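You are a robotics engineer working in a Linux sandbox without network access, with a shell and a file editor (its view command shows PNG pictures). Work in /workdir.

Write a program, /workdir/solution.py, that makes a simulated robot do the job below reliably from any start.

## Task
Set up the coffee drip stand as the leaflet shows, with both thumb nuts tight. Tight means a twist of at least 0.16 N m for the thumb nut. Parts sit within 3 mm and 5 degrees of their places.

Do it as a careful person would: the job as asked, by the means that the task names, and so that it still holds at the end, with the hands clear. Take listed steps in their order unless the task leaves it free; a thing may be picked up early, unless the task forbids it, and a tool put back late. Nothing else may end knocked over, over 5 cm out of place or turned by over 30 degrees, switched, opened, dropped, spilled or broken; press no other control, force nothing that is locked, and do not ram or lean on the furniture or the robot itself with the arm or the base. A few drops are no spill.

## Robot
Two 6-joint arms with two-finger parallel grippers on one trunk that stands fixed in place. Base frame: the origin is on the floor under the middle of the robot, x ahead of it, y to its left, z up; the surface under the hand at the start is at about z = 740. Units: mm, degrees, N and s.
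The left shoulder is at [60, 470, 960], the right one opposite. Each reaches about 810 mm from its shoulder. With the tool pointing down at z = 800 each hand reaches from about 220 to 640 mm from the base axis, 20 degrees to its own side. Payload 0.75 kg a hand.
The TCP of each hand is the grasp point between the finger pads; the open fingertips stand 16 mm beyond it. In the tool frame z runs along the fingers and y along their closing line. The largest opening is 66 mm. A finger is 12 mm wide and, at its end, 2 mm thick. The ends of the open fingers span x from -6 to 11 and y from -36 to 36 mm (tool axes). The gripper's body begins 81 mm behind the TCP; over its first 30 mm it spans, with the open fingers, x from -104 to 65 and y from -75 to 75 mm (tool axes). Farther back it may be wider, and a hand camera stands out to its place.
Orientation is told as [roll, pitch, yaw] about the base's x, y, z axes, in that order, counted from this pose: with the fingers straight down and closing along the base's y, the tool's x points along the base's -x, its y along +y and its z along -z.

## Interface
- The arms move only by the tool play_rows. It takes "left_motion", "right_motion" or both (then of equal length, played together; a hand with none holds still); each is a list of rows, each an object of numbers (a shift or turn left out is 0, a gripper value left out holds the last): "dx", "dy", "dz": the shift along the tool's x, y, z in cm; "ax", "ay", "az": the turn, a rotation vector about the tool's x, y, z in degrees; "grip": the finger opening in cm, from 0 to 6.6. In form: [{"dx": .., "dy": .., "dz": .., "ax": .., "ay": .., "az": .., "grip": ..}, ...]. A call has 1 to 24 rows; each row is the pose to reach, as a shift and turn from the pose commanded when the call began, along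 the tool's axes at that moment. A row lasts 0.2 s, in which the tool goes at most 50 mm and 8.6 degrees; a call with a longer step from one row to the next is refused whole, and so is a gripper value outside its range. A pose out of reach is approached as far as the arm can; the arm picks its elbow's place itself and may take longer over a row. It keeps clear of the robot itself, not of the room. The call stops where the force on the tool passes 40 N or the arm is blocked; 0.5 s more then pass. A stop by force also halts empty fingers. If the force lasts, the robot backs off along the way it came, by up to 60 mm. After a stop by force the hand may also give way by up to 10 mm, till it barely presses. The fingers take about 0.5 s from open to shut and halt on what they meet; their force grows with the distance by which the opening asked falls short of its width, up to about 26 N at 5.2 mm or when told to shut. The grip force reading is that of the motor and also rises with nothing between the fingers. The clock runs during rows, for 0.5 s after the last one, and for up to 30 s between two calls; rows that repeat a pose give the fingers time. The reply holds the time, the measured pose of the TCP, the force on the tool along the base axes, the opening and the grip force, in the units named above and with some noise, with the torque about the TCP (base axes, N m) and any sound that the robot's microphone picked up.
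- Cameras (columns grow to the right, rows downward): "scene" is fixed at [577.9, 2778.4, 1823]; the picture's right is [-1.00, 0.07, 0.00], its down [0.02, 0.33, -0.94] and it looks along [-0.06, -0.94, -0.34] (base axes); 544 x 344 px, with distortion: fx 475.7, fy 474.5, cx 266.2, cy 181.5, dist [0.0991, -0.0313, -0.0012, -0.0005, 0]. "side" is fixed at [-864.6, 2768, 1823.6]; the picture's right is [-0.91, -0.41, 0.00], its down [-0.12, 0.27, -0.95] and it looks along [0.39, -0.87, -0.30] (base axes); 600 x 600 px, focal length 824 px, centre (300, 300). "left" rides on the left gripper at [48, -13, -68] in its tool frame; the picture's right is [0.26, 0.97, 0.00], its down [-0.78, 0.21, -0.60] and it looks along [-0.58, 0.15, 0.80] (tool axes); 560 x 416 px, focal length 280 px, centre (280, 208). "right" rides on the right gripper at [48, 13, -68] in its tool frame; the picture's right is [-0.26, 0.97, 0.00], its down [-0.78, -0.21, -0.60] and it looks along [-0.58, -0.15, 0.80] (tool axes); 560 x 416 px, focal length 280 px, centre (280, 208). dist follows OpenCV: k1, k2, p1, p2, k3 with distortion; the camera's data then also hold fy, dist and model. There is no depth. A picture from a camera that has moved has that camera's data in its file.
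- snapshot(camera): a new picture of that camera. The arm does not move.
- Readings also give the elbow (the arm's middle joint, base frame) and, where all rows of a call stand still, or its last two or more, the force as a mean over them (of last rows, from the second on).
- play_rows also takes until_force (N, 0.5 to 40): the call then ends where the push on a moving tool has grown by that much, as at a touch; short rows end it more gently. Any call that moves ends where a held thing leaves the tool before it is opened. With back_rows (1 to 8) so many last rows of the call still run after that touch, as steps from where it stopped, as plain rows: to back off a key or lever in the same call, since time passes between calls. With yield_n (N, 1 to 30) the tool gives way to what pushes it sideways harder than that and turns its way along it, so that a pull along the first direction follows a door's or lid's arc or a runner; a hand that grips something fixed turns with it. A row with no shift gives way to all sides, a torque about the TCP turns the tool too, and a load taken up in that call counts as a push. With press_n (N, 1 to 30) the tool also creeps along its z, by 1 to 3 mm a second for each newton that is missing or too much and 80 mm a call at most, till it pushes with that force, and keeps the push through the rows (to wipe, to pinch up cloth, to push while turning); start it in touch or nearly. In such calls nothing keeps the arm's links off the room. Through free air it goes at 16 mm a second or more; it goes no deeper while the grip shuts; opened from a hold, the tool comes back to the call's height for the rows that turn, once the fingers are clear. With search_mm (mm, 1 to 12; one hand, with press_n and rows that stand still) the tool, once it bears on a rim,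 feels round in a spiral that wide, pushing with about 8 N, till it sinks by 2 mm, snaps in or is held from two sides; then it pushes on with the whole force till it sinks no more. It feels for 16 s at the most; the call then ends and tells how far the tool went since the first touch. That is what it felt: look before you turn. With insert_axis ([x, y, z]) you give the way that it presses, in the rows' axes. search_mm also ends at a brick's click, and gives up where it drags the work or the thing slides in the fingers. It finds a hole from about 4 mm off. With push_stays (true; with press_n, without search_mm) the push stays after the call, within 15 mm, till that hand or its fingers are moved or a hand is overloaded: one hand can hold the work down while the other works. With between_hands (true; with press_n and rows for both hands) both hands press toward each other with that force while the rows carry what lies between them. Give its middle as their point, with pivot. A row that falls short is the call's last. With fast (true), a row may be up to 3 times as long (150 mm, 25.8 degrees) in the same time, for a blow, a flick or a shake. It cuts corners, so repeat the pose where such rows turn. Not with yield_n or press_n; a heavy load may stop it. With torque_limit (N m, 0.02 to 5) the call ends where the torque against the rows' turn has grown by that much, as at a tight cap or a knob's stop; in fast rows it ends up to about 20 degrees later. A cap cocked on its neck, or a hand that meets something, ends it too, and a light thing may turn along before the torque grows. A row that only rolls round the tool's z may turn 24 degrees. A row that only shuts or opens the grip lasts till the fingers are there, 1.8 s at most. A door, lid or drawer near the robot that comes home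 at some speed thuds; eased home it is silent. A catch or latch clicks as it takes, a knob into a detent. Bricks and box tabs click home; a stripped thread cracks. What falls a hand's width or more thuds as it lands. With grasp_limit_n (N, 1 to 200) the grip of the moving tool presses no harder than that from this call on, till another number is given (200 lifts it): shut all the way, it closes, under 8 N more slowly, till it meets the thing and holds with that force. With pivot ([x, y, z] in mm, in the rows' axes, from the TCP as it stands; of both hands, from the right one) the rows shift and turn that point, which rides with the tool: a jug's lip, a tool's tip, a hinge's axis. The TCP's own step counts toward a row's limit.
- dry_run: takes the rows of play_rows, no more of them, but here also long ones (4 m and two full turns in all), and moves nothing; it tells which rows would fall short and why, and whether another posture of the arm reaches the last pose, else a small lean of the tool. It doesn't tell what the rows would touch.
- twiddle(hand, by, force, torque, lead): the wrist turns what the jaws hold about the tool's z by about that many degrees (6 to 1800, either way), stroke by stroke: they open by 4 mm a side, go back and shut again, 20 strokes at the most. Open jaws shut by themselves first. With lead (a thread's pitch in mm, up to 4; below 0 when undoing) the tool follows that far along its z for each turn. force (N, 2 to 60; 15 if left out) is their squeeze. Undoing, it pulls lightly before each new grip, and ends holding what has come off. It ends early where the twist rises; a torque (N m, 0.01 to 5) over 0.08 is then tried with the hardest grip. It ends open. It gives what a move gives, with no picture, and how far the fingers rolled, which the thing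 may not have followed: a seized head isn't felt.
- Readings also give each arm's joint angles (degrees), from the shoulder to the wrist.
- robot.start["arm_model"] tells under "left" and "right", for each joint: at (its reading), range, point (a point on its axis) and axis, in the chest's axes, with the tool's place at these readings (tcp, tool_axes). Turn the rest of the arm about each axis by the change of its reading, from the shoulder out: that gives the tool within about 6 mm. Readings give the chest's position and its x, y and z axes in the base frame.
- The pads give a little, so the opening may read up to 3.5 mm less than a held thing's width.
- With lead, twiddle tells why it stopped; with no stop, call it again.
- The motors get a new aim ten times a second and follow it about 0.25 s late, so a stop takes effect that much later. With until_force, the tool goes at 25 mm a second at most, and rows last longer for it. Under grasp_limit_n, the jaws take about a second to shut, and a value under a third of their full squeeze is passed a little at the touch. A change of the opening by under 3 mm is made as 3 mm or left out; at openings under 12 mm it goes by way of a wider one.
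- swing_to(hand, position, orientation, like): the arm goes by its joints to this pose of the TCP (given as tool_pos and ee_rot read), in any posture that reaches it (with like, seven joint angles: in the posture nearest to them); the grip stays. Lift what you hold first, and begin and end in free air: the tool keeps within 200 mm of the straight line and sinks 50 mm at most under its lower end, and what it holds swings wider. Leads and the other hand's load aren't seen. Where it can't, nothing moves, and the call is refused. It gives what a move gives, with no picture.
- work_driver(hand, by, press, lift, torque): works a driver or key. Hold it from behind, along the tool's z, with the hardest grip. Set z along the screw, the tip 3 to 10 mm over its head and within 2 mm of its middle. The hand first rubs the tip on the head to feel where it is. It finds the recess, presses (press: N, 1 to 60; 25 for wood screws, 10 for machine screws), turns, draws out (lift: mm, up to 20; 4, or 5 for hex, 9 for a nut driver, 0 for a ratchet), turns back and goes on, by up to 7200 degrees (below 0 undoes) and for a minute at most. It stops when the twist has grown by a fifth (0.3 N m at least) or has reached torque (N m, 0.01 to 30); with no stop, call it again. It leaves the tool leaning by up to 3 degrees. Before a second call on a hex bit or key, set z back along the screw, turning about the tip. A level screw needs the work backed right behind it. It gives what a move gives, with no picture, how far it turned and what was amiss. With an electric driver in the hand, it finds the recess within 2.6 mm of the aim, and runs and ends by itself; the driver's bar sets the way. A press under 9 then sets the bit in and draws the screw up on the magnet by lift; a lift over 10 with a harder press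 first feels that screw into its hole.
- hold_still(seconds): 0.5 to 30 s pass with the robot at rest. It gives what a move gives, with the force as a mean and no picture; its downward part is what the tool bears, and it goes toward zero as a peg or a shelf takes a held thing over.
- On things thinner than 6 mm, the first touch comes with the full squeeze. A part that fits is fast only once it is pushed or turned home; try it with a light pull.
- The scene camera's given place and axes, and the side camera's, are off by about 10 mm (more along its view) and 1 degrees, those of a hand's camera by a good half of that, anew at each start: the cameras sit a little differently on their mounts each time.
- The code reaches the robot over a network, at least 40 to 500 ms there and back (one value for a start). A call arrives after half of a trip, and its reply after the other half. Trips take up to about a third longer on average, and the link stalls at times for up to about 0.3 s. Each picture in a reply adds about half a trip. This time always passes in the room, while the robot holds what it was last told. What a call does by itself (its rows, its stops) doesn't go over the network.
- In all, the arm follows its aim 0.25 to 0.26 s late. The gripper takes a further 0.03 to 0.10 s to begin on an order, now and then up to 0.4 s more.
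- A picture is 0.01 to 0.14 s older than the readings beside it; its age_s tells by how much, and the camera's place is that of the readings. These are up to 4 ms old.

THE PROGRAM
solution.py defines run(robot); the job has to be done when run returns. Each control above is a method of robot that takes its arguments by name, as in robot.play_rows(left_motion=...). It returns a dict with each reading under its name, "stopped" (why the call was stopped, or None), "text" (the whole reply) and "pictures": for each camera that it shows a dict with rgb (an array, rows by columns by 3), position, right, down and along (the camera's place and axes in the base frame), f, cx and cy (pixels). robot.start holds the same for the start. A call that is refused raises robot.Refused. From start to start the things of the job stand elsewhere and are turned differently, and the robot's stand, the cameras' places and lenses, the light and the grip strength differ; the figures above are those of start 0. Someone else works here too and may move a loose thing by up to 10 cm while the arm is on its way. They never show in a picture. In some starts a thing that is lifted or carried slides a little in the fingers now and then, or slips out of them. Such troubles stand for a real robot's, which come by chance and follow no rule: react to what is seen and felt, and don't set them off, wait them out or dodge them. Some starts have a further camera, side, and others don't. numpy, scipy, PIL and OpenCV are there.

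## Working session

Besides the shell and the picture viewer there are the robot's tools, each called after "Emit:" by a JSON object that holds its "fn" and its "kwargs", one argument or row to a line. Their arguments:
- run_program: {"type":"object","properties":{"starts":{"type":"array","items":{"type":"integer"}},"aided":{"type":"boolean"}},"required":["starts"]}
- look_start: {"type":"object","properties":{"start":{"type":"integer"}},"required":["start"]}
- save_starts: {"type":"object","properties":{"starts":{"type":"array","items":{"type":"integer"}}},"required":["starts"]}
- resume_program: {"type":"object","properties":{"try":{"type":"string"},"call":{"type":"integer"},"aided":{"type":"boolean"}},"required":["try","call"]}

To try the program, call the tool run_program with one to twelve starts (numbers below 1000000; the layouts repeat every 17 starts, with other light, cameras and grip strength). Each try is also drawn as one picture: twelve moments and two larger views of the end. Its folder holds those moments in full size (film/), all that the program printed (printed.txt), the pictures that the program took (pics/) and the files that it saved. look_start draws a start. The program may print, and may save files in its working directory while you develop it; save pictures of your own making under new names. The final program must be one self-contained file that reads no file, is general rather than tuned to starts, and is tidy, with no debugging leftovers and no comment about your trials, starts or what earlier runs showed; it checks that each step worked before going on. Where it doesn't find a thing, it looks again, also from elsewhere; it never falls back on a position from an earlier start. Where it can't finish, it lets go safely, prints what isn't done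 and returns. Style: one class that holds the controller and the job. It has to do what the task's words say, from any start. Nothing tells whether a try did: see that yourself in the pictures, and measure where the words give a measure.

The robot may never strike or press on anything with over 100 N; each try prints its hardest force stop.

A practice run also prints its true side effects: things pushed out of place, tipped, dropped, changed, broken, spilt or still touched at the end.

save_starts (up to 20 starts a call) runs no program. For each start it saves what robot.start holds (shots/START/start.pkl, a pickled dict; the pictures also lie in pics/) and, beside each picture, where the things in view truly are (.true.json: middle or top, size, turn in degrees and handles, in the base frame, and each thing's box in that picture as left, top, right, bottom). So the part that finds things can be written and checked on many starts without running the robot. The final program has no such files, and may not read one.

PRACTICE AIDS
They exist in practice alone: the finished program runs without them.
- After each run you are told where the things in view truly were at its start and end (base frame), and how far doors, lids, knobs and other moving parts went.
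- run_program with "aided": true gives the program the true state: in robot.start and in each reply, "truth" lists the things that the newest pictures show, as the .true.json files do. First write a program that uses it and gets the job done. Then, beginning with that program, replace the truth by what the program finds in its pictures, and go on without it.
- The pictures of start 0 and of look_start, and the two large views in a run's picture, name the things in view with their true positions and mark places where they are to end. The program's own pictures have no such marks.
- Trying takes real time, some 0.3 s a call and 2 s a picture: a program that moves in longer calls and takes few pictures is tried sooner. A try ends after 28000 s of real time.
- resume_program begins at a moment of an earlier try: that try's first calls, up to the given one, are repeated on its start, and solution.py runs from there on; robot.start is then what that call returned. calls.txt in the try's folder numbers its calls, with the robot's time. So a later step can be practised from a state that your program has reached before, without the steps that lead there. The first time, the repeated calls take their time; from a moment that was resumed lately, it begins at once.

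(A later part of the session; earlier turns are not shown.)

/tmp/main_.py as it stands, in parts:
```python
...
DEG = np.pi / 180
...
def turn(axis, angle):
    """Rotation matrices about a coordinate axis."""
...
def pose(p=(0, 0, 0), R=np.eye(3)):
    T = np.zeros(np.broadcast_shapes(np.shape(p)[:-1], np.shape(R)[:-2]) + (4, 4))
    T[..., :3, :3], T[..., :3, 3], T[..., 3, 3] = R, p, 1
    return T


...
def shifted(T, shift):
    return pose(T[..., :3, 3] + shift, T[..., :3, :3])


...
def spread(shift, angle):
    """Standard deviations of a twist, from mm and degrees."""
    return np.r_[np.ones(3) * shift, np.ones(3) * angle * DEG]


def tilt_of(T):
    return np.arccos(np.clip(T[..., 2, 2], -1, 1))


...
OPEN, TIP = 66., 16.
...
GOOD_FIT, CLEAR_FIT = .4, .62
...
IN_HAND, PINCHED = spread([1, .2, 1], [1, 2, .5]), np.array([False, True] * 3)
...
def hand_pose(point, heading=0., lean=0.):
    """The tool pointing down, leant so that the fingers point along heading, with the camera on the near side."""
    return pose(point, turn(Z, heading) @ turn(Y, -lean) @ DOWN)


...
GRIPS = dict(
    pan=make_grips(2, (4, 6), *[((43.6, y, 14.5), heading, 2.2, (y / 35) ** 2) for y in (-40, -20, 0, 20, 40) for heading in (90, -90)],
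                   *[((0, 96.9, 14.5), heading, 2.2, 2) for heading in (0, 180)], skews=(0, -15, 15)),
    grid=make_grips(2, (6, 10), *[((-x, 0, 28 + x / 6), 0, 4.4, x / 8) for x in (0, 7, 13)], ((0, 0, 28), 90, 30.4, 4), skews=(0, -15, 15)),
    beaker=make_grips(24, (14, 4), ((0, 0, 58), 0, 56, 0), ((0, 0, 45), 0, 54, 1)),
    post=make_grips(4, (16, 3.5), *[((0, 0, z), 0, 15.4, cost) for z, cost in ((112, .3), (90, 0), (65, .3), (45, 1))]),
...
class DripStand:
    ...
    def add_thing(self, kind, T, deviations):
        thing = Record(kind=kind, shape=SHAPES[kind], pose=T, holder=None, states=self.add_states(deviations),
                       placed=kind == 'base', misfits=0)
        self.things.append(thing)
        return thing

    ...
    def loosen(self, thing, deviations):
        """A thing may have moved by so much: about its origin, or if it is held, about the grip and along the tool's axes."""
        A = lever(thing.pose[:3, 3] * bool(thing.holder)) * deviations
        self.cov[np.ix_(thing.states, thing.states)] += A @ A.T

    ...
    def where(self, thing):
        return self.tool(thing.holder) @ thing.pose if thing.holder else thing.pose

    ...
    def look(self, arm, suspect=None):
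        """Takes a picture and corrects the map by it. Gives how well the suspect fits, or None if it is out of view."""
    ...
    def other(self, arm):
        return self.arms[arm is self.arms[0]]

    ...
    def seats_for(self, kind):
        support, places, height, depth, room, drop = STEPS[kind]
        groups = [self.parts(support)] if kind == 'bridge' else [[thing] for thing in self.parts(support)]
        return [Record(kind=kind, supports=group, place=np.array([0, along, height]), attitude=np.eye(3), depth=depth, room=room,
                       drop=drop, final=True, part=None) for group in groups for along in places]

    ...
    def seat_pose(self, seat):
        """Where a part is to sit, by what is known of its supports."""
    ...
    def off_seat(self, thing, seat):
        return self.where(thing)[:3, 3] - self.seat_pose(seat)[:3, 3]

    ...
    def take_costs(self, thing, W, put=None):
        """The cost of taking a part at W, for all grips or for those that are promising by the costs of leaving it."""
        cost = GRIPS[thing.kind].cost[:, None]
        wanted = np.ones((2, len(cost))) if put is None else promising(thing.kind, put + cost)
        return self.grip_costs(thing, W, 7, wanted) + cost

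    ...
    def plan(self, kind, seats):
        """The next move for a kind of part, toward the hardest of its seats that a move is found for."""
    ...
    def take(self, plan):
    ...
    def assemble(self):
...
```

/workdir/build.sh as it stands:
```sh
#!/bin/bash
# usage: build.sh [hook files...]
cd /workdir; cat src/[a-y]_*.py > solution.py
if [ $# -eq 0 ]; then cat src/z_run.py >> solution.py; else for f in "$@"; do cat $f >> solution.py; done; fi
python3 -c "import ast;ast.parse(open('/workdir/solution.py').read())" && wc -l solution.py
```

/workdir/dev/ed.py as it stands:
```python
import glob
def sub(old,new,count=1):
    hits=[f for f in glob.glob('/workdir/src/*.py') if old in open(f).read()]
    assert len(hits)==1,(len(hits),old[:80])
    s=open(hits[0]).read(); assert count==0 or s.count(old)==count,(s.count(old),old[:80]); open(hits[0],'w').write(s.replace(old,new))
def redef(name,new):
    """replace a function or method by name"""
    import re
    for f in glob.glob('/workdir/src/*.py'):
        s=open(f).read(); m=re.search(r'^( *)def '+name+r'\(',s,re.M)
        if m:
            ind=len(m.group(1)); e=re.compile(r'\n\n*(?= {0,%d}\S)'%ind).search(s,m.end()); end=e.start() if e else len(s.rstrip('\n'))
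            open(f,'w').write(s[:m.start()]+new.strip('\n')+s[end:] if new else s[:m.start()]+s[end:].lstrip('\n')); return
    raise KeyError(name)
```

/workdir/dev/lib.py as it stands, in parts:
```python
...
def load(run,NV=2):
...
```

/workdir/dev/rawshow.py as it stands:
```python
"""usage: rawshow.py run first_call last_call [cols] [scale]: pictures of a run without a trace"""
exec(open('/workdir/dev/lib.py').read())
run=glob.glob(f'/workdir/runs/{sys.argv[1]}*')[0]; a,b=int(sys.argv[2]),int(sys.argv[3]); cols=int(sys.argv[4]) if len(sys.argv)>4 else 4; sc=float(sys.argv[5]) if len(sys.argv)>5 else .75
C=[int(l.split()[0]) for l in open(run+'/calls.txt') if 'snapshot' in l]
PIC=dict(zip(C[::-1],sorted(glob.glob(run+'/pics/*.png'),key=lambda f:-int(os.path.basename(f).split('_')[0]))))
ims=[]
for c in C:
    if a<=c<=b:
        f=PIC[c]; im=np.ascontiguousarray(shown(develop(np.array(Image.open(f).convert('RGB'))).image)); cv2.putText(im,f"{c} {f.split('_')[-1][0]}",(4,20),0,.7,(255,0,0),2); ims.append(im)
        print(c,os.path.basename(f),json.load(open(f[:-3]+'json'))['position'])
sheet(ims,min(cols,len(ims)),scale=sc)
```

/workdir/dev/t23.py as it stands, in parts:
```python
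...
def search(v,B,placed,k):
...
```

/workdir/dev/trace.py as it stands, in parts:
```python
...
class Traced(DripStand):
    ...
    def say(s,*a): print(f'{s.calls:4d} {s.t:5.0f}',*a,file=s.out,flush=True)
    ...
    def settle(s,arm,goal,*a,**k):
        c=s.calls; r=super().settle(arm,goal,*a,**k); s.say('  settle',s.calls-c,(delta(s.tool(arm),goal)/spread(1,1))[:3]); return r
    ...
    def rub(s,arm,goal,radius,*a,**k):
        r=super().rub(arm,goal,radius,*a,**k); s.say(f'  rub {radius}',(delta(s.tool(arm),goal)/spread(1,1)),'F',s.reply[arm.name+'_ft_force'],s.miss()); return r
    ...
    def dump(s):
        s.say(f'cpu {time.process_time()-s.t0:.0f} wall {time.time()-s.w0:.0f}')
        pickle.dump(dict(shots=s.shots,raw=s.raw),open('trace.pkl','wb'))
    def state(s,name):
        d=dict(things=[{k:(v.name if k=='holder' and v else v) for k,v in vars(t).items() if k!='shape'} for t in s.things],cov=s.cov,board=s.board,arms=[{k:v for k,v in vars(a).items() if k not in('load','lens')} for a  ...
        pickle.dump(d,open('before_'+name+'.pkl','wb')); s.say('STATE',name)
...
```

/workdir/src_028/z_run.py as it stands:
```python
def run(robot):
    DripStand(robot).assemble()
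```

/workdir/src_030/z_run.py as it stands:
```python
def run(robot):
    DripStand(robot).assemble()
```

View /workdir/v/a.png

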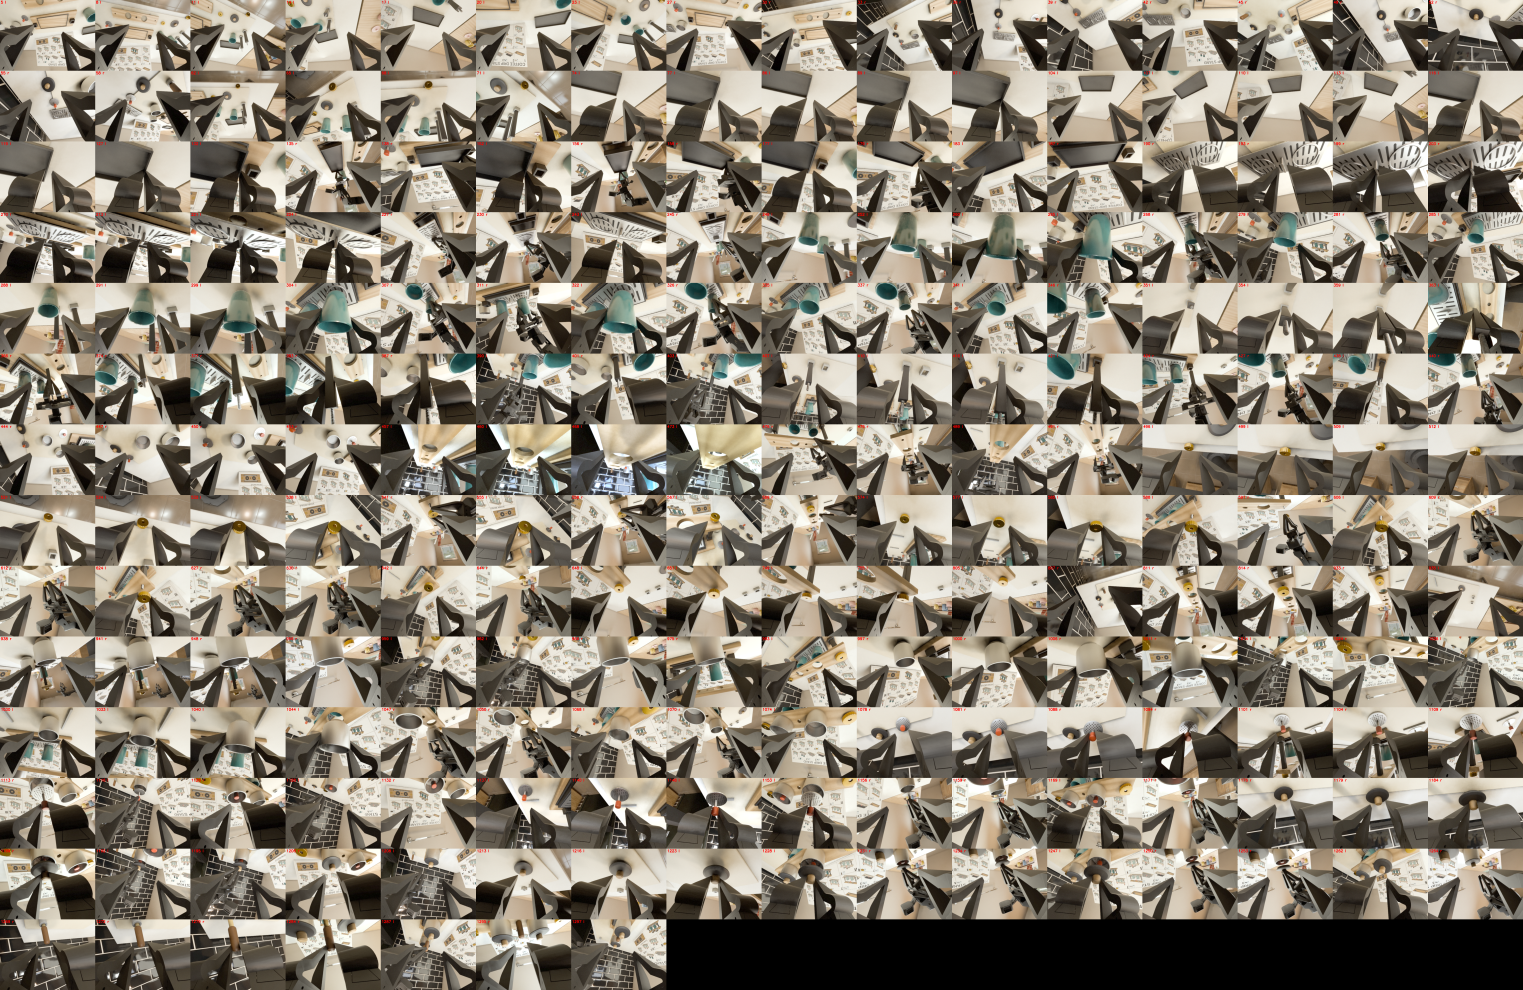

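```bash
cd /workdir && python3 dev/rawshow.py 030_start254 642 1026 6 0.46 | awk '{printf "%s %s%s%s; ", $1,$3,$4,$5}'; echo; awk '$1>=738 && $1<=808 {d=$2-p; printf "%s:%s%.1f ", $1, substr($4,1,1), d} {p=$2}' runs/030_start254/calls.txt; echo; awk '$1>=955 && $1<=1000 {d=$2-p; printf "%s:%s%.1f ", $1, substr($4,1,1), d} {p=$2}' runs/030_start254/calls.txt
```

```text
642 [520.6,214.5,1032.1]; 644 [520.1,-43.9,984.2]; 648 [490.6,96.2,1021.0]; 651 [499.6,102.6,991.6]; 749 [468.5,90.5,960.0]; 755 [487.5,101.3,949.7]; 805 [473.8,87.8,1003.8]; 807 [248.4,-389.8,1130.6]; 811 [550.6,-219.6,1008.5]; 814 [551.4,-206.4,984.9]; 933 [553.6,-222.2,1023.9]; 935 [253.4,386.6,1124.0]; 938 [564.1,-389.5,830.4]; 941 [561.0,-370.8,814.5]; 948 [554.5,-353.4,827.1]; 956 [495.3,18.1,977.8]; 959 [528.6,232.7,1057.2]; 962 [529.7,241.2,1028.8]; 966 [494.0,16.8,993.5]; 975 [362.1,64.9,821.9]; 993 [454.1,127.7,1038.6]; 997 [555.7,-276.0,858.1]; 1000 [564.3,-256.4,837.4]; 1006 [570.7,-244.1,845.7]; 1011 [488.1,-69.6,992.7]; 1014 [465.4,162.3,1025.4]; 1024 [463.1,-83.4,1004.3]; 1026 [465.1,162.2,1025.8]; 
738:p1.2 739:p0.9 740:p7.0 741:p2.2 742:p1.0 743:p1.8 744:p2.0 745:p0.8 746:p5.5 747:p1.6 748:h1.1 749:s0.0 750:p2.2 751:p1.6 752:p1.3 753:p1.4 754:h1.1 755:s0.0 756:p1.7 757:p1.2 758:p1.2 759:p1.1 760:p1.2 761:p1.2 762:p1.2 763:p1.2 764:p1.0 765:p6.4 766:p1.9 767:p5.3 768:p1.2 769:p1.2 770:p1.2 771:p1.3 772:p1.0 773:p5.8 774:p2.1 775:p5.2 776:p1.3 777:p1.3 778:p1.2 779:p1.2 780:p0.9 781:p8.5 782:p0.8 783:p1.0 784:p4.9 785:p1.4 786:p1.2 787:p1.3 788:p1.2 789:p0.9 790:p3.0 791:p0.8 792:p1.0 793:p2.4 794:p1.4 795:p1.3 796:p1.1 797:p1.2 798:p1.0 799:p3.4 800:p0.9 801:p0.9 802:p2.4 803:p2.0 804:h1.1 805:s0.0 806:h1.2 807:s0.1 808:p4.9 
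955:h1.0 956:s0.1 957:p5.8 958:h1.0 959:s0.1 960:p3.2 961:h1.1 962:s0.1 963:p1.2 964:p1.8 965:h2.1 966:s0.1 967:p5.3 968:p5.4 969:p1.0 970:p1.4 971:p1.4 972:p1.3 973:p1.5 974:h1.0 975:s0.1 976:p2.3 977:p1.4 978:p1.3 979:p1.4 980:p2.2 981:p5.4 982:p1.4 983:p5.4 984:p1.3 985:p5.4 986:p1.4 987:p1.0 988:p2.2 989:p5.4 990:p1.4 991:p4.1 992:h1.0 993:s0.1 994:p6.4 995:p5.1 996:h1.0 997:s0.1 998:p2.0 999:h1.1 1000:s0.1 
```

View /workdir/v/a.png

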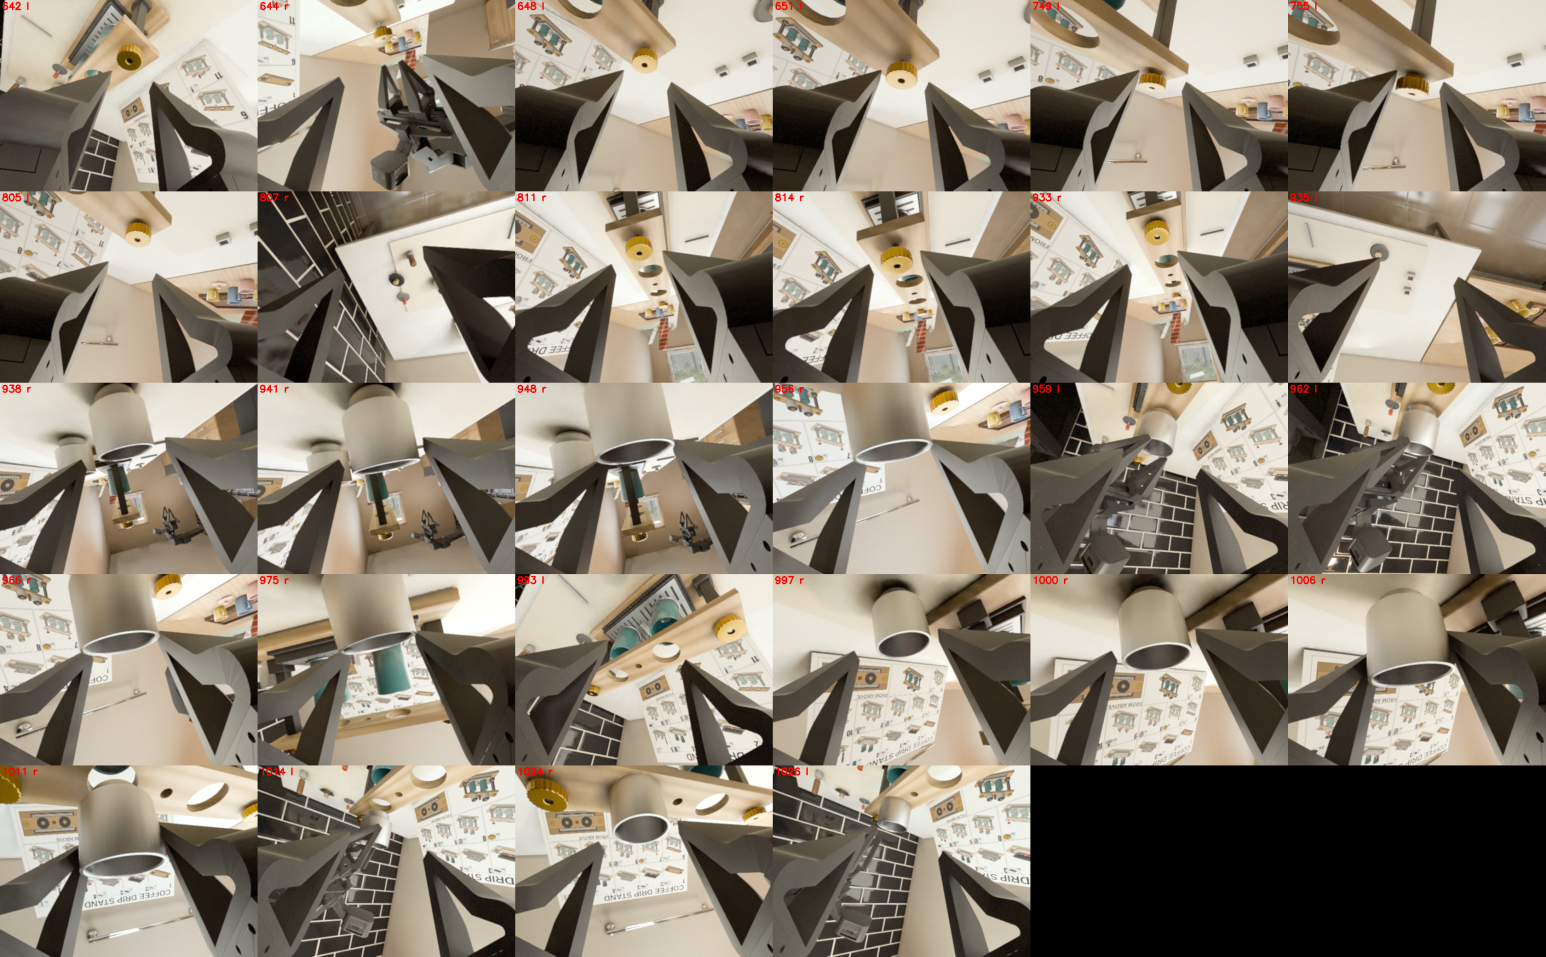

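```bash
cd /workdir && sed -n 60,80p dev/lib.py && cat > dev/t26.py <<'EOF'
exec(open('/workdir/dev/lib.py').read())
class R: 
    start=pickle.load(open('/workdir/shots/11/start.pkl','rb')); Refused=KeyError
j=DripStand(R); j.base=j.add_thing('base',pose([510,-135,748]),spread(1,1)); j.board=j.base.pose
def add(k,T,placed=False):
    t=j.add_thing(k,T,spread(.3,.3)); t.placed=placed; return t
add('pan',pose([510,-135,766]),1); add('grid',pose([510,-135,770]),1); add('beaker',pose([510,-83,784]),1); add('beaker',pose([510,-187,784]),1); add('post',pose([510,-265,766]),1)
add('bridge',pose([368,-135,756])); add('nut',pose([361,112,748])); add('nut',pose([421,11,748])); add('lid',pose([354,275,748])); add('holder',pose([430,265,748])); add('holder',pose([495,265,748]))
for tilt in (107,):
    Rm=turn(Y,tilt*DEG); p=add('post',pose(np.array([580,-4,776])-Rm[:,2]*77,Rm)); print(p.pose[:3,3])
    seats=[s for s in j.seats_for('post') if s.place[1]>0]; j.seats=seats
    for sb in (0,2,4):
        j.setbacks=sb; t=time.time(); take=j.take_costs(p,p.pose); print('take',take.min((1,2)),np.isfinite(take).sum())
        pl=j.plan('post',seats); print(sb,pl.cost,pl.arm.name,pl.thing.kind,pl.seat.final,j.seat_pose(pl.seat)[:3,3],tilt_of(pl.seat.attitude)/DEG,f'{time.time()-t:.0f}s')
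EOF
python3 dev/t26.py; grep -n "RESTS" src/*.py | head -3
```

```text
    run=glob.glob(f'/workdir/runs/{run}*')[0]; d=pickle.load(open(f'{run}/before_{name}.pkl','rb'))
    L=pickle.load(open(f'/workdir/runs/008_start17/log.pkl','rb'))
    class R: start=L[0][2]; Refused=KeyError
    s=DripStand(R); s.things=[Record(**t,shape=SHAPES[t['kind']]) for t in d['things']]; s.cov=d['cov']; s.base=s.things[0]; s.board=d['board']
    for a,b in zip(s.arms,d['arms']): vars(a).update(b)
    return s
def why(j,arm,t,T,w,room,own=None):
    """what limits a tool pose"""
    qs=[j.joints_for(arm,at) for at in (T,shifted(T,rise_of(t.kind)*UP),backed(T,50))]
    bad=[f'q{k}={q[k]/DEG:.0f}@{n}' for n,q in enumerate(qs) for k in range(6) if not JOINT_LOW[k]<q[k]<JOINT_HIGH[k]]
    hit=(9,)
    for way in(0,12,25,50):
        c,r,wa=arm_balls(arm.side,backed(T,way)[None],opened(np.array(w),room)[None])
        for nm,b in [('fix',(FIXTURES,j.board))]+[(x.kind,(x.shape,x.pose)) for x in j.things if x is not t]+([('own',(t.shape,own))] if own is not None else []):
            g=(gaps([b],c,r+wa+5)-r)[0]; k=(g/wa).argmin(); hit=min(hit,((g/wa)[k],nm,k,g[k]))
    return f'{hit[1]}#{hit[2]}:{hit[3]:.1f} q={np.int32(qs[0]/DEG)} '+' '.join(bad)
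def recorded(run):
    """raw calls of a traced run, with the pictures' files"""
    run=glob.glob(f'/workdir/runs/{run}*')[0]; D=pickle.load(open(run+'/trace.pkl','rb')); RAW=D['raw']; C=[k+1 for k,r in enumerate(RAW) if r[0]=='snapshot']
    return RAW,dict(zip(C[::-1],sorted(glob.glob(run+'/pics/*.png'),key=lambda f:-int(os.path.basename(f).split('_')[0])))),{s['call']:s for s in D['shots']}
def shot_view(f,s):
[506.36  -4.   798.51]
take [inf inf] 0
0 inf left post True [510.   -4.8 766. ] 0.0 1s
take [inf inf] 0
2 inf left post True [510.   -4.8 766. ] 0.0 1s
take [inf inf] 0
4 inf left post True [510.   -4.8 766. ] 0.0 1s
src/d_finding.py:7:RESTS = dict(beaker=(85.7, 180), cup=(90, 180), disc=(115.8, 180), lid=(139.9, 180), nut=(42.4, 90, 180), brush=(90,), post=(90,))
src/i_survey.py:48:        tilts = (0, 18, *RESTS[kind]) if kind in RESTS else (0, 10, 25) if self.base else (0,)
src/i_survey.py:215:        miss = min((rest * DEG - tilt for rest in (0, *RESTS.get(thing.kind, ()))), key=abs)
```

```bash
cd /workdir && cat >> dev/t26.py <<'EOF'
G=GRIPS['post']
for arm in j.arms:
  for z,depth in ((112,3.5),(90,3.5),(65,16),(45,16)):
    for lean in range(-165,166,15):
      for s in range(4):
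        T=p.pose@G.spins[s]@hand_pose((0,0,z),0,lean*DEG)@pose([-.5,0,depth-TIP])
        if T[2,2]<-.3 and T[0,2]>-.1 and abs(T[2,1])<.3 and T[2,0]>-.1: print(arm.name,z,lean,s,f'toollean {np.arcsin(T[0,2])/DEG:.0f}',why(j,arm,p,T,15.4,7))
EOF
python3 dev/t26.py | tail -48; grep -n "JOINT_LOW" src/a_geometry.py | head -2
```

```text
left 112 -165 2 toollean 58 base#56:-28.9 q=[  51   84   16  -57   52 -102] q1=84@0 q2=16@0 q1=81@1 q2=16@1
left 112 -150 2 toollean 43 beaker#51:-23.2 q=[  49   79   16  -37   58 -118] q1=80@0 q2=16@0 q1=77@1 q2=16@1 q1=75@2
left 112 -135 2 toollean 28 beaker#51:-10.6 q=[  46   76   16  -21   68 -128] q1=77@0 q2=16@0 q1=74@1 q2=16@1 q1=73@2 q2=16@2
left 112 -120 2 toollean 13 beaker#57:6.7 q=[  43   75   16   -9   79 -135] q1=75@0 q2=16@0 q1=73@1 q2=16@1 q1=71@2 q2=16@2
left 112 -105 2 toollean -2 base#62:25.0 q=[  40   74   16    1   90 -139] q1=75@0 q2=16@0 q1=72@1 q2=16@1 q1=71@2 q2=16@2
left 112 105 0 toollean -2 base#62:25.0 q=[40 74 16  1 90 40] q1=75@0 q2=16@0 q1=72@1 q2=16@1 q1=71@2 q2=16@2
left 90 -165 2 toollean 58 beaker#55:-22.2 q=[ 53  75  32 -63  49 -92] q1=75@0 q1=71@1
left 90 -150 2 toollean 43 beaker#51:-22.7 q=[  50   79   16  -37   59 -117] q1=79@0 q2=16@0 q1=76@1 q2=16@1
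left 90 -135 2 toollean 28 beaker#51:-16.6 q=[  47   76   16  -21   69 -127] q1=76@0 q2=16@0 q1=73@1 q2=16@1 q1=72@2 q2=16@2
left 90 -120 2 toollean 13 beaker#51:4.8 q=[  44   74   16   -9   79 -134] q1=75@0 q2=16@0 q1=72@1 q2=16@1 q1=71@2 q2=16@2
left 90 -105 2 toollean -2 base#62:25.0 q=[  41   74   16    1   90 -138] q1=74@0 q2=16@0 q1=72@1 q2=16@1 q1=70@2 q2=16@2
left 90 105 0 toollean -2 base#62:25.0 q=[41 74 16  1 90 41] q1=74@0 q2=16@0 q1=72@1 q2=16@1 q1=70@2 q2=16@2
left 65 -165 2 toollean 58 nut#56:-18.7 q=[ 54  72  39 -65  49 -88] q1=72@0
left 65 -150 2 toollean 43 beaker#55:-21.0 q=[  51   77   21  -39   58 -114] q1=77@0 q1=73@1
left 65 -135 2 toollean 28 beaker#51:-20.4 q=[  48   76   16  -22   69 -126] q1=77@0 q2=16@0 q1=74@1 q2=16@1 q1=73@2 q2=16@2
left 65 -120 2 toollean 13 base#0:-2.7 q=[  45   75   16   -9   79 -133] q1=75@0 q2=16@0 q1=72@1 q2=16@1 q1=71@2 q2=16@2
left 65 -105 2 toollean -2 base#2:-2.5 q=[  42   74   16    1   90 -137] q1=75@0 q2=16@0 q1=72@1 q2=16@1 q1=71@2 q2=16@2
left 65 105 0 toollean -2 base#4:-2.4 q=[42 74 16  1 90 42] q1=75@0 q2=16@0 q1=72@1 q2=16@1 q1=71@2 q2=16@2
left 45 -165 2 toollean 58 bridge#56:-14.9 q=[ 56  67  47 -68  49 -82] 
left 45 -150 2 toollean 43 beaker#45:-12.5 q=[  53   69   36  -42   54 -107] 
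left 45 -135 2 toollean 28 beaker#45:-14.8 q=[  50   76   16  -22   70 -125] q1=76@0 q2=16@0 q1=73@1 q2=16@1 q1=70@2 q2=20@2
left 45 -120 2 toollean 13 beaker#43:-11.6 q=[  46   74   16   -9   80 -132] q1=75@0 q2=16@0 q1=72@1 q2=16@1 q1=70@2 q2=16@2
left 45 -105 2 toollean -2 beaker#43:-0.6 q=[  43   74   16    1   91 -136] q1=74@0 q2=16@0 q1=71@1 q2=16@1 q1=70@2 q2=16@2
left 45 105 0 toollean -2 beaker#44:4.7 q=[43 74 16  1 91 43] q1=74@0 q2=16@0 q1=71@1 q2=16@1 q1=70@2 q2=16@2
right 112 -165 2 toollean 58 base#56:-28.9 q=[ 51  80  23 -59  50 -98] q1=81@0 q1=75@1
right 112 -150 2 toollean 43 beaker#51:-23.2 q=[  48   79   16  -37   58 -118] q1=80@0 q2=16@0 q1=77@1 q2=16@1
right 112 -135 2 toollean 28 beaker#51:-10.6 q=[  45   76   16  -21   67 -129] q1=77@0 q2=16@0 q1=74@1 q2=16@1 q1=73@2 q2=16@2
right 112 -120 2 toollean 13 beaker#57:6.7 q=[  42   75   16   -8   79 -136] q1=75@0 q2=16@0 q1=73@1 q2=16@1 q1=71@2 q2=16@2
right 112 -105 2 toollean -2 base#62:25.0 q=[  39   74   16    1   90 -140] q1=75@0 q2=16@0 q1=72@1 q2=16@1 q1=71@2 q2=16@2
right 112 105 0 toollean -2 base#62:25.0 q=[39 74 16  1 90 39] q1=75@0 q2=16@0 q1=72@1 q2=16@1 q1=71@2 q2=16@2
right 90 -165 2 toollean 58 beaker#55:-22.2 q=[ 52  72  38 -65  48 -89] q1=73@0
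right 90 -150 2 toollean 43 beaker#51:-22.7 q=[  50   79   16  -37   59 -117] q1=79@0 q2=16@0 q1=76@1 q2=16@1
right 90 -135 2 toollean 28 beaker#51:-16.6 q=[  47   76   16  -21   68 -128] q1=76@0 q2=16@0 q1=73@1 q2=16@1 q1=72@2 q2=16@2
right 90 -120 2 toollean 13 beaker#51:4.8 q=[  43   74   16   -9   79 -135] q1=75@0 q2=16@0 q1=72@1 q2=16@1 q1=70@2 q2=16@2
right 90 -105 2 toollean -2 base#62:25.0 q=[  40   74   16    1   90 -139] q1=74@0 q2=16@0 q1=72@1 q2=16@1 q1=70@2 q2=16@2
right 90 105 0 toollean -2 base#62:25.0 q=[40 74 16  1 90 40] q1=74@0 q2=16@0 q1=72@1 q2=16@1 q1=70@2 q2=16@2
right 65 -165 2 toollean 58 nut#56:-18.7 q=[ 53  69  44 -67  47 -85] q1=70@0
right 65 -150 2 toollean 43 beaker#55:-21.0 q=[  51   72   30  -40   54 -110] q1=73@0
right 65 -135 2 toollean 28 beaker#51:-20.4 q=[  48   76   16  -22   69 -126] q1=77@0 q2=16@0 q1=74@1 q2=16@1 q1=73@2 q2=16@2
right 65 -120 2 toollean 13 base#0:-2.7 q=[  45   75   16   -9   79 -133] q1=75@0 q2=16@0 q1=72@1 q2=16@1 q1=71@2 q2=16@2
right 65 -105 2 toollean -2 base#2:-2.5 q=[  42   74   16    1   90 -137] q1=75@0 q2=16@0 q1=72@1 q2=16@1 q1=71@2 q2=16@2
right 65 105 0 toollean -2 base#4:-2.4 q=[42 74 16  1 90 42] q1=75@0 q2=16@0 q1=72@1 q2=16@1 q1=71@2 q2=16@2
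right 45 -165 2 toollean 58 bridge#56:-14.9 q=[ 55  65  51 -70  48 -80] 
right 45 -150 2 toollean 43 beaker#45:-12.5 q=[  52   66   41  -43   51 -105] 
right 45 -135 2 toollean 28 beaker#45:-14.8 q=[  49   76   16  -22   70 -125] q1=76@0 q2=16@0 q1=73@1 q2=16@1
right 45 -120 2 toollean 13 beaker#43:-11.6 q=[  46   74   16   -9   80 -132] q1=75@0 q2=16@0 q1=72@1 q2=16@1 q1=70@2 q2=16@2
right 45 -105 2 toollean -2 beaker#43:-0.6 q=[  43   74   16    1   91 -136] q1=74@0 q2=16@0 q1=71@1 q2=16@1 q1=70@2 q2=16@2
right 45 105 0 toollean -2 beaker#44:4.7 q=[43 74 16  1 91 43] q1=74@0 q2=16@0 q1=71@1 q2=16@1 q1=70@2 q2=16@2
106:JOINT_LOW = np.array([-170, -100, 20.3, -150, 11.3, -165]) * DEG
```

```bash
cd /workdir && cat > /tmp/q.py <<'EOF'
import glob,re,numpy as np
Q=[];N=0;rub=[]
for run in sorted(glob.glob('runs/02[3457]_*')):
    L=open(run+'/log.txt').read().split('\n'); on=False
    for l in L:
        if ' PUT ' in l:
            on=' PUT post' in l and 'STAGED' not in l and 'TIP' not in l; arm=l.split()[4][0] if on else None; rs=[]; qs=[]
        if on:
            m=re.search(r'look (\w).*\*post:([\d.]+)',l)
            if m and m[1]==arm: qs.append(float(m[2]))
            m=re.search(r'rub ([\d.]+).*off \[\s*(\S+)\s+(\S+)\s+(\S+?)\s*\]',l)
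            if m: rs.append(f'{m[1]}>{float(m[4]):.0f}')
            if 'end off' in l:
                on=False; N+=1; Q+=qs[-1:]
                if any(not r.startswith('0>') for r in rs): print(run[5:],qs,' '.join(rs))
print(N,np.sort(Q)[:20],np.median(Q))
EOF
python3 /tmp/q.py
```

```text
023_start103 [0.53, 0.56] 0>24 1.5>14 0>5 0>-0
023_start104 [0.61, 0.83] 0>14 0>4 0>3 1.5>0
023_start112 [0.74, 0.45, 0.67] 0>25 1.5>25 3.0>25 4.5>25 0>17 0>8 0>1
023_start113 [0.86, 0.67] 0>23 1.5>16 0>9 0>0
023_start113 [0.74, 0.44] 0>24 1.5>24 3.0>24 4.5>13 0>4 0>-0
023_start114 [0.9, 0.56] 0>25 1.5>25 3.0>13 0>3 0>1
024_start122 [0.83, 0.61] 0>17 0>13 0>12 1.5>7 0>5 1.5>0
024_start125 [0.56, 0.46] 0>7 0>6 1.5>6 3.0>3 0>1
024_start127 [0.6, 0.63] 0>24 1.5>13 0>5 0>0
024_start142 [0.76, 0.75] 0>22 1.5>13 0>5 0>0
024_start159 [0.7, 0.7] 0>22 1.5>17 0>10 0>4 0>-0
025_start136 [0.74, 0.61] 0>24 1.5>22 3.0>9 0>0
025_start136 [0.61, 0.29] 0>25 1.5>24 3.0>24 4.5>10 0>0
027_start205 [0.65, 0.64, 0.66] 0>23 1.5>23 3.0>23 4.5>22 0>15 0>8 0>2
027_start210 [0.68, 0.62] 0>17 0>11 0>3 0>2 1.5>-0
027_start215 [0.77, 0.6] 0>18 0>14 0>8 0>6 1.5>5 3.0>4 4.5>-0
97 [0.29 0.37 0.4  0.4  0.41 0.43 0.44 0.44 0.46 0.46 0.46 0.47 0.49 0.49
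 0.49 0.51 0.51 0.51 0.52 0.52] 0.65
```

```bash
cd /workdir && cat > /tmp/q.py <<'EOF'
import glob,re,collections
C=collections.Counter()
for run in sorted(glob.glob('runs/02[34579]_*')):
    rs=[]
    for l in open(run+'/log.txt'):
        if ' PUT ' in l: kind=l.split()[3]+('*' if 'STAGED' in l or 'TIP' in l else '')
        m=re.search(r'rub ([\d.]+).*off \[\s*(\S+)\s+(\S+)\s+(\S+?)\s*\]',l)
        if m: rs.append(f'{m[1]}>{float(m[4]):.0f}')
        elif rs and (' grip ' in l or ' look ' in l or 'SETBACK' in l):
            n=sum(not r.startswith('0>') for r in rs); ok=' grip ' in l; C[n,ok]+=1
            if n>3: print(run[5:],kind,ok,' '.join(rs))
            rs=[]
print(sorted(C.items()))
EOF
python3 /tmp/q.py
```

```text
023_start104 bridge False 0>16 0>11 0>11 1.5>9 0>7 1.5>5 3.0>6 4.5>8
023_start117 disc False 0>39 1.5>42 3.0>42 4.5>36 0>29 0>31 1.5>32 3.0>34 4.5>35
025_start137 disc True 0>39 1.5>33 0>31 1.5>28 0>26 1.5>24 3.0>15 0>9
025_start138 cup False 0>14 1.5>2 0>2 1.5>2 3.0>2 4.5>2
025_start152 brush False 0>27 0>26 1.5>22 0>23 1.5>24 3.0>22 4.5>21
027_start212 bridge False 0>21 0>20 1.5>16 0>15 1.5>13 3.0>14 4.5>12
029_start227 grid False 0>9 0>4 0>3 1.5>5 3.0>13 4.5>11 0>5 0>2 0>8 1.5>9 3.0>7 4.5>23
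029_start227 grid False 0>11 1.5>8 0>3 0>3 1.5>3 3.0>3 4.5>3
[((0, True), 798), ((1, True), 90), ((2, True), 23), ((3, False), 32), ((3, True), 14), ((4, False), 5), ((4, True), 1), ((6, False), 2)]
```

```bash
cd /workdir && cat > /tmp/e.py <<'EOF'
exec(open('dev/ed.py').read())
redef('work_in','''
    def work_in(self, arm, seat, goal, floor):
        """Lowers the load into its seat. Where it is held up, it is rubbed round in growing circles.

        Three rounds are the most, since rubbing makes the load creep in the fingers."""
        radius, rounds, aside, height = 0, 0, np.zeros(3), self.off_seat(arm.load, seat)[Z]
        while rounds <= 3:
            before = min(height, seat.depth)
            self.rub(arm, shifted(goal(max(before - 8, floor - 2.5)), aside), radius)
            off = self.off_seat(arm.load, seat)
            height = off[Z]
            if height < floor + max(1.3, seat.depth / 12) + 3 * (floor > 0 or not seat.final):
                return self.in_socket(arm, seat) if rounds and seat.final and seat.kind == 'post' else True
            if height < seat.depth - 3:
                aside = (off - np.clip(off, -seat.room, seat.room)) * [1, 1, 0]
            radius = 0 if height < before - 2.5 else radius + 1.5
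            rounds += radius > 0
        return False

    def in_socket(self, arm, seat):
        """Looks whether a post has truly gone in. If it has only given way in the fingers, it would topple when let go."""
        self.loosen(arm.load, 3 * IN_HAND)
        quality = max(self.look(eye, arm.load) or 0 for eye in (arm, self.other(arm)))
        return quality > GOOD_FIT and tilt_of(self.where(arm.load)) < 7 * DEG and self.off_seat(arm.load, seat)[Z] < 7
''')
EOF
python3 /tmp/e.py
cat > dev/rim.py <<'EOF'
class Rim(Traced):
    """dev only: only the posts; each is first set down off its socket"""
    def __init__(s,robot):
        super().__init__(robot); p=np.array(robot.start['pictures']['left']['position'])
        s.luck=np.random.default_rng(int(p.sum()*10)); s.todo=list(s.luck.permutation([3.5,8.])); s.spoilt=[]
    def work_in(s,arm,seat,goal,floor):
        if seat.final and not any(seat is x for x in s.spoilt):
            s.spoilt.append(seat); a=s.luck.uniform(0,2*np.pi); d=s.todo.pop()*np.array([np.cos(a),np.sin(a),0]); s.say('MISS BY',d); true=goal
            goal=lambda h:shifted(true(h),d*(h>seat.depth-9)); s.settle(arm,goal(seat.depth+5),.8)
        r=super().work_in(arm,seat,goal,floor); s.say('  WORKED',r); return r
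    def in_socket(s,arm,seat):
        r=super().in_socket(arm,seat); s.say('  IN SOCKET',r); return r
    def do_step(s,kind):
        if kind=='bridge': raise RuntimeError('end of test')
        if kind=='post': return super().do_step(kind)
def run(robot):
    j=Rim(robot)
    try: j.assemble()
    except Exception: j.say(traceback.format_exc()); print('CRASH',traceback.format_exc()[-300:])
    j.state('end'); j.dump(); print(f'{j.calls} calls {j.t:.0f}s', *[t[:40] for t in j.troubles[:6]],len(j.troubles),sep='; ')
EOF
./build.sh dev/trace.py dev/rim.py
```

```text
2142 solution.py
```

Emit:
{"fn": "run_program", "kwargs": {
  "starts": [221,224,225,235,249],
  "aided": true
}}

```text
start 221: the program ran to its end; ended at 459 s after 216 calls; force stops 0; side effects: none; picture: runs/031_start221/film.png
truly, at the start (base frame, mm): drip pan middle [574.0, 412.0, 757.0], turned 91.0 degrees; drip grid middle [538.0, -275.0, 766.0], turned -90.0 degrees; stand bridge middle [326.0, 74.0, 762.0], turned -96.0 degrees; coffee brush middle [320.0, -360.0, 787.0], turned -90.0 degrees; coffee beaker middle [422.0, 230.0, 785.0], turned -90.0 degrees; filter cup middle [418.0, -177.0, 777.0], turned 87.0 degrees; press disc middle [417.0, -398.0, 767.0], turned -103.0 degrees; filter lid middle [320.0, -220.0, 761.0], turned 55.0 degrees; stand post middle [380.0, 415.0, 825.0], turned -90.0 degrees; coffee beaker middle [536.0, 224.0, 785.0], turned 86.0 degrees; filter cup middle [430.0, -283.0, 777.0], turned -90.0 degrees; press disc middle [293.0, -428.0, 764.0], turned -179.0 degrees; filter lid middle [316.0, 340.0, 761.0], turned -166.0 degrees; stand post middle [445.0, 415.0, 825.0], turned -90.0 degrees; thumb nut middle [309.0, 427.0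, 755.0], turned -129.0 degrees; thumb nut middle [436.0, 374.0, 755.0], turned 176.0 degrees
truly, at the end (base frame, mm): drip pan middle [574.0, 412.0, 757.0], turned 91.0 degrees; drip grid middle [538.0, -275.0, 766.0], turned -90.0 degrees; stand bridge middle [326.0, 74.0, 762.0], turned -96.0 degrees; coffee brush middle [320.0, -360.0, 787.0], turned -90.0 degrees; coffee beaker middle [422.0, 230.0, 785.0], turned -90.0 degrees; filter cup middle [418.0, -177.0, 777.0], turned 87.0 degrees; press disc middle [417.0, -398.0, 767.0], turned -103.0 degrees; filter lid middle [320.0, -220.0, 761.0], turned 55.0 degrees; stand post middle [460.0, 145.0, 843.0], turned 1.0 degrees; coffee beaker middle [536.0, 224.0, 785.0], turned 86.0 degrees; filter cup middle [430.0, -283.0, 777.0], turned -90.0 degrees; press disc middle [293.0, -428.0, 764.0], turned -179.0 degrees; filter lid middle [316.0, 340.0, 761.0], turned -166.0 degrees; stand post middle [460.0, -115.0, 843.0], turned -90.0 degrees; thumb nut middle [309.0, 427.0, 755.0], turned -129.0 degrees; thumb nut middle [436.0, 374.0, 755.0], turned 176.0 degrees
Not done: bridge, nut, cup, disc, lid, brush. The reason: end of test.
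216 calls 459s; 0

start 224: the program ran to its end; ended at 371 s after 179 calls; force stops 0; side effects: none; picture: runs/031_start224/film.png
truly, at the start (base frame, mm): drip pan middle [532.0, 305.0, 757.0], turned -90.0 degrees; drip grid middle [538.0, -275.0, 766.0], turned -90.0 degrees; stand bridge middle [318.0, 15.0, 762.0], turned -90.0 degrees; coffee brush middle [320.0, -360.0, 787.0], turned -90.0 degrees; coffee beaker middle [422.0, 230.0, 785.0], turned -90.0 degrees; filter cup middle [430.0, -195.0, 777.0], turned -90.0 degrees; press disc middle [340.0, -190.0, 767.0], turned -90.0 degrees; filter lid middle [288.0, -271.0, 761.0], turned -55.0 degrees; stand post middle [380.0, 415.0, 825.0], turned -90.0 degrees; coffee beaker middle [422.0, 320.0, 785.0], turned -90.0 degrees; filter cup middle [430.0, -283.0, 777.0], turned -90.0 degrees; press disc middle [383.0, -404.0, 767.0], turned -161.0 degrees; filter lid middle [299.0, 422.0, 761.0], turned -107.0 degrees; stand post middle [445.0, 415.0, 825.0], turned -90.0 degrees; thumb nut middle [282.0, 283.0, 755.0], turned 145.0 degrees; thumb nut middle [305.0, 226.0, 755.0], turned 39.0 degrees
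truly, at the end (base frame, mm): drip pan middle [532.0, 305.0, 757.0], turned -90.0 degrees; drip grid middle [538.0, -275.0, 766.0], turned -90.0 degrees; stand bridge middle [318.0, 15.0, 762.0], turned -90.0 degrees; coffee brush middle [320.0, -360.0, 787.0], turned -90.0 degrees; coffee beaker middle [422.0, 230.0, 785.0], turned -90.0 degrees; filter cup middle [430.0, -195.0, 777.0], turned -90.0 degrees; press disc middle [340.0, -190.0, 767.0], turned -90.0 degrees; filter lid middle [288.0, -271.0, 761.0], turned -55.0 degrees; stand post middle [460.0, 145.0, 843.0], turned 0.0 degrees; coffee beaker middle [422.0, 320.0, 785.0], turned -90.0 degrees; filter cup middle [430.0, -283.0, 777.0], turned -90.0 degrees; press disc middle [383.0, -404.0, 767.0], turned -161.0 degrees; filter lid middle [299.0, 422.0, 761.0], turned -107.0 degrees; stand post middle [460.0, -115.0, 843.0], turned -89.0 degrees; thumb nut middle [282.0, 283.0, 755.0], turned 145.0 degrees; thumb nut middle [305.0, 226.0, 755.0], turned 39.0 degrees
Not done: bridge, nut, cup, disc, lid, brush. The reason: end of test.
179 calls 371s; 0

start 225: the program ran to its end; ended at 493 s after 229 calls; force stops 0; side effects: none; picture: runs/031_start225/film.png
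truly, at the start (base frame, mm): drip pan middle [582.0, 205.0, 757.0], turned -90.0 degrees; drip grid middle [588.0, -375.0, 766.0], turned -90.0 degrees; stand bridge middle [368.0, -85.0, 762.0], turned -90.0 degrees; coffee brush middle [370.0, -460.0, 787.0], turned -90.0 degrees; coffee beaker middle [472.0, 130.0, 785.0], turned -90.0 degrees; filter cup middle [480.0, -295.0, 777.0], turned -90.0 degrees; press disc middle [336.0, -286.0, 767.0], turned -158.0 degrees; filter lid middle [366.0, -371.0, 761.0], turned -180.0 degrees; stand post middle [430.0, 315.0, 825.0], turned -90.0 degrees; coffee beaker middle [494.0, 242.0, 785.0], turned -179.0 degrees; filter cup middle [452.0, -464.0, 777.0], turned 102.0 degrees; filter lid middle [378.0, 250.0, 761.0], turned -90.0 degrees; stand post middle [495.0, 315.0, 825.0], turned -90.0 degrees; thumb nut middle [308.0, 303.0, 754.0], turned -89.0 degrees; thumb nut middle [582.0, 356.0, 749.0], turned -85.0 degrees; prep board middle [480.0, -85.0, 755.0], turned -90.0 degrees
truly, at the end (base frame, mm): drip pan middle [582.0, 205.0, 757.0], turned -90.0 degrees; drip grid middle [588.0, -375.0, 766.0], turned -90.0 degrees; stand bridge middle [368.0, -85.0, 762.0], turned -90.0 degrees; coffee brush middle [370.0, -460.0, 787.0], turned -90.0 degrees; coffee beaker middle [472.0, 130.0, 785.0], turned -90.0 degrees; filter cup middle [480.0, -295.0, 777.0], turned -90.0 degrees; press disc middle [336.0, -286.0, 767.0], turned -158.0 degrees; filter lid middle [366.0, -371.0, 761.0], turned -180.0 degrees; stand post middle [510.0, 45.0, 843.0], turned 0.0 degrees; coffee beaker middle [494.0, 242.0, 785.0], turned -179.0 degrees; filter cup middle [452.0, -464.0, 777.0], turned 102.0 degrees;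 press disc middle [546.0, -525.0, 765.0], turned -114.0 degrees; filter lid middle [378.0, 250.0, 761.0], turned -90.0 degrees; stand post middle [510.0, -215.0, 843.0], turned 0.0 degrees; thumb nut middle [308.0, 303.0, 754.0], turned -89.0 degrees; thumb nut middle [582.0, 356.0, 749.0], turned -85.0 degrees
Not done: bridge, nut, cup, disc, lid, brush. The reason: end of test.
229 calls 493s; 0

start 235: the program ran to its end; ended at 407 s after 206 calls; force stops 0; side effects: none; picture: runs/031_start235/film.png
truly, at the start (base frame, mm): drip pan middle [590.0, 387.0, 757.0], turned 93.0 degrees; drip grid middle [588.0, -325.0, 766.0], turned -90.0 degrees; stand bridge middle [368.0, -35.0, 762.0], turned -90.0 degrees; coffee brush middle [370.0, -410.0, 787.0], turned -90.0 degrees; coffee beaker middle [376.0, 290.0, 785.0], turned -100.0 degrees; filter cup middle [480.0, -245.0, 777.0], turned -90.0 degrees; press disc middle [332.0, -254.0, 767.0], turned 153.0 degrees; filter lid middle [395.0, -345.0, 761.0], turned 96.0 degrees; stand post middle [430.0, 365.0, 825.0], turned -90.0 degrees; coffee beaker middle [655.0, 220.0, 782.0], turned 8.0 degrees; filter cup middle [547.0, -485.0, 773.0], turned 31.0 degrees; press disc middle [470.0, -321.0, 767.0], turned -162.0 degrees; filter lid middle [356.0, 375.0, 761.0], turned 96.0 degrees; stand post middle [495.0, 365.0, 825.0], turned -90.0 degrees; thumb nut middle [328.0, 185.0, 755.0], turned -8.0 degrees; thumb nut middle [581.0, 227.0, 755.0], turned -26.0 degrees
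truly, at the end (base frame, mm): drip pan middle [590.0, 387.0, 757.0], turned 93.0 degrees; drip grid middle [588.0, -325.0, 766.0], turned -90.0 degrees; stand bridge middle [368.0, -35.0, 762.0], turned -90.0 degrees; coffee brush middle [370.0, -410.0, 787.0], turned -90.0 degrees; coffee beaker middle [376.0, 290.0, 785.0], turned -100.0 degrees; filter cup middle [480.0, -245.0, 777.0], turned -90.0 degrees; press disc middle [332.0, -254.0, 767.0], turned 153.0 degrees; filter lid middle [395.0, -345.0, 761.0], turned 96.0 degrees; stand post middle [510.0, 95.0, 843.0], turned 1.0 degrees; coffee beaker middle [656.0, 220.0, 782.0], turned 8.0 degrees; filter cup middle [547.0, -485.0, 773.0], turned 31.0 degrees; press disc middle [470.0, -321.0, 767.0], turned -162.0 degrees; filter lid middle [356.0, 375.0, 761.0], turned 96.0 degrees; stand post middle [510.0, -164.0, 843.0], turned 90.0 degrees; thumb nut middle [328.0, 185.0, 755.0], turned -8.0 degrees; thumb nut middle [581.0, 227.0, 755.0], turned -26.0 degrees
Not done: bridge, nut, cup, disc, lid, brush. The reason: end of test.
206 calls 406s; 0

start 249: the program ran to its end; ended at 422 s after 216 calls; force stops 0; side effects: none; picture: runs/031_start249/film.png
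truly, at the start (base frame, mm): drip pan middle [638.0, 197.0, 757.0], turned 72.0 degrees; drip grid middle [647.0, -491.0, 762.0], turned 176.0 degrees; stand bridge middle [368.0, -135.0, 762.0], turned -90.0 degrees; coffee brush middle [370.0, -510.0, 787.0], turned -90.0 degrees; coffee beaker middle [460.0, 164.0, 785.0], turned -17.0 degrees; filter cup middle [480.0, -345.0, 777.0], turned -90.0 degrees; press disc middle [485.0, -420.0, 767.0], turned 53.0 degrees; filter lid middle [390.0, -425.0, 761.0], turned -90.0 degrees; stand post middle [430.0, 265.0, 825.0], turned -90.0 degrees; coffee beaker middle [328.0, 183.0, 785.0], turned -13.0 degrees; filter cup middle [573.0, -396.0, 777.0], turned 97.0 degrees; press disc middle [313.0, -344.0, 766.0], turned -100.0 degrees; filter lid middle [354.0, 275.0, 761.0], turned -62.0 degrees; stand post middle [495.0, 265.0, 825.0], turned -90.0 degrees; thumb nut middle [361.0, 112.0, 755.0], turned -133.0 degrees; thumb nut middle [605.0, -87.0, 755.0], turned 173.0 degrees
truly, at the end (base frame, mm): drip pan middle [638.0, 197.0, 757.0], turned 72.0 degrees; drip grid middle [647.0, -491.0, 762.0], turned 176.0 degrees; stand bridge middle [368.0, -135.0, 762.0], turned -90.0 degrees; coffee brush middle [370.0, -510.0, 787.0], turned -90.0 degrees; coffee beaker middle [460.0, 164.0, 785.0], turned -17.0 degrees; filter cup middle [480.0, -345.0, 777.0], turned -90.0 degrees; press disc middle [485.0, -420.0, 767.0], turned 53.0 degrees; filter lid middle [390.0, -425.0, 761.0], turned -90.0 degrees; stand post middle [510.0, -265.0, 843.0], turned 90.0 degrees; coffee beaker middle [328.0, 183.0, 785.0], turned -13.0 degrees; filter cup middle [573.0, -396.0, 777.0], turned 97.0 degrees; press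 disc middle [313.0, -344.0, 766.0], turned -100.0 degrees; filter lid middle [354.0, 275.0, 761.0], turned -62.0 degrees; stand post middle [510.0, -5.0, 843.0], turned -1.0 degrees; thumb nut middle [361.0, 112.0, 755.0], turned -133.0 degrees; thumb nut middle [341.0, 54.0, 755.0], turned 136.0 degrees
Not done: bridge, nut, cup, disc, lid, brush. The reason: end of test.
216 calls 422s; 0
```

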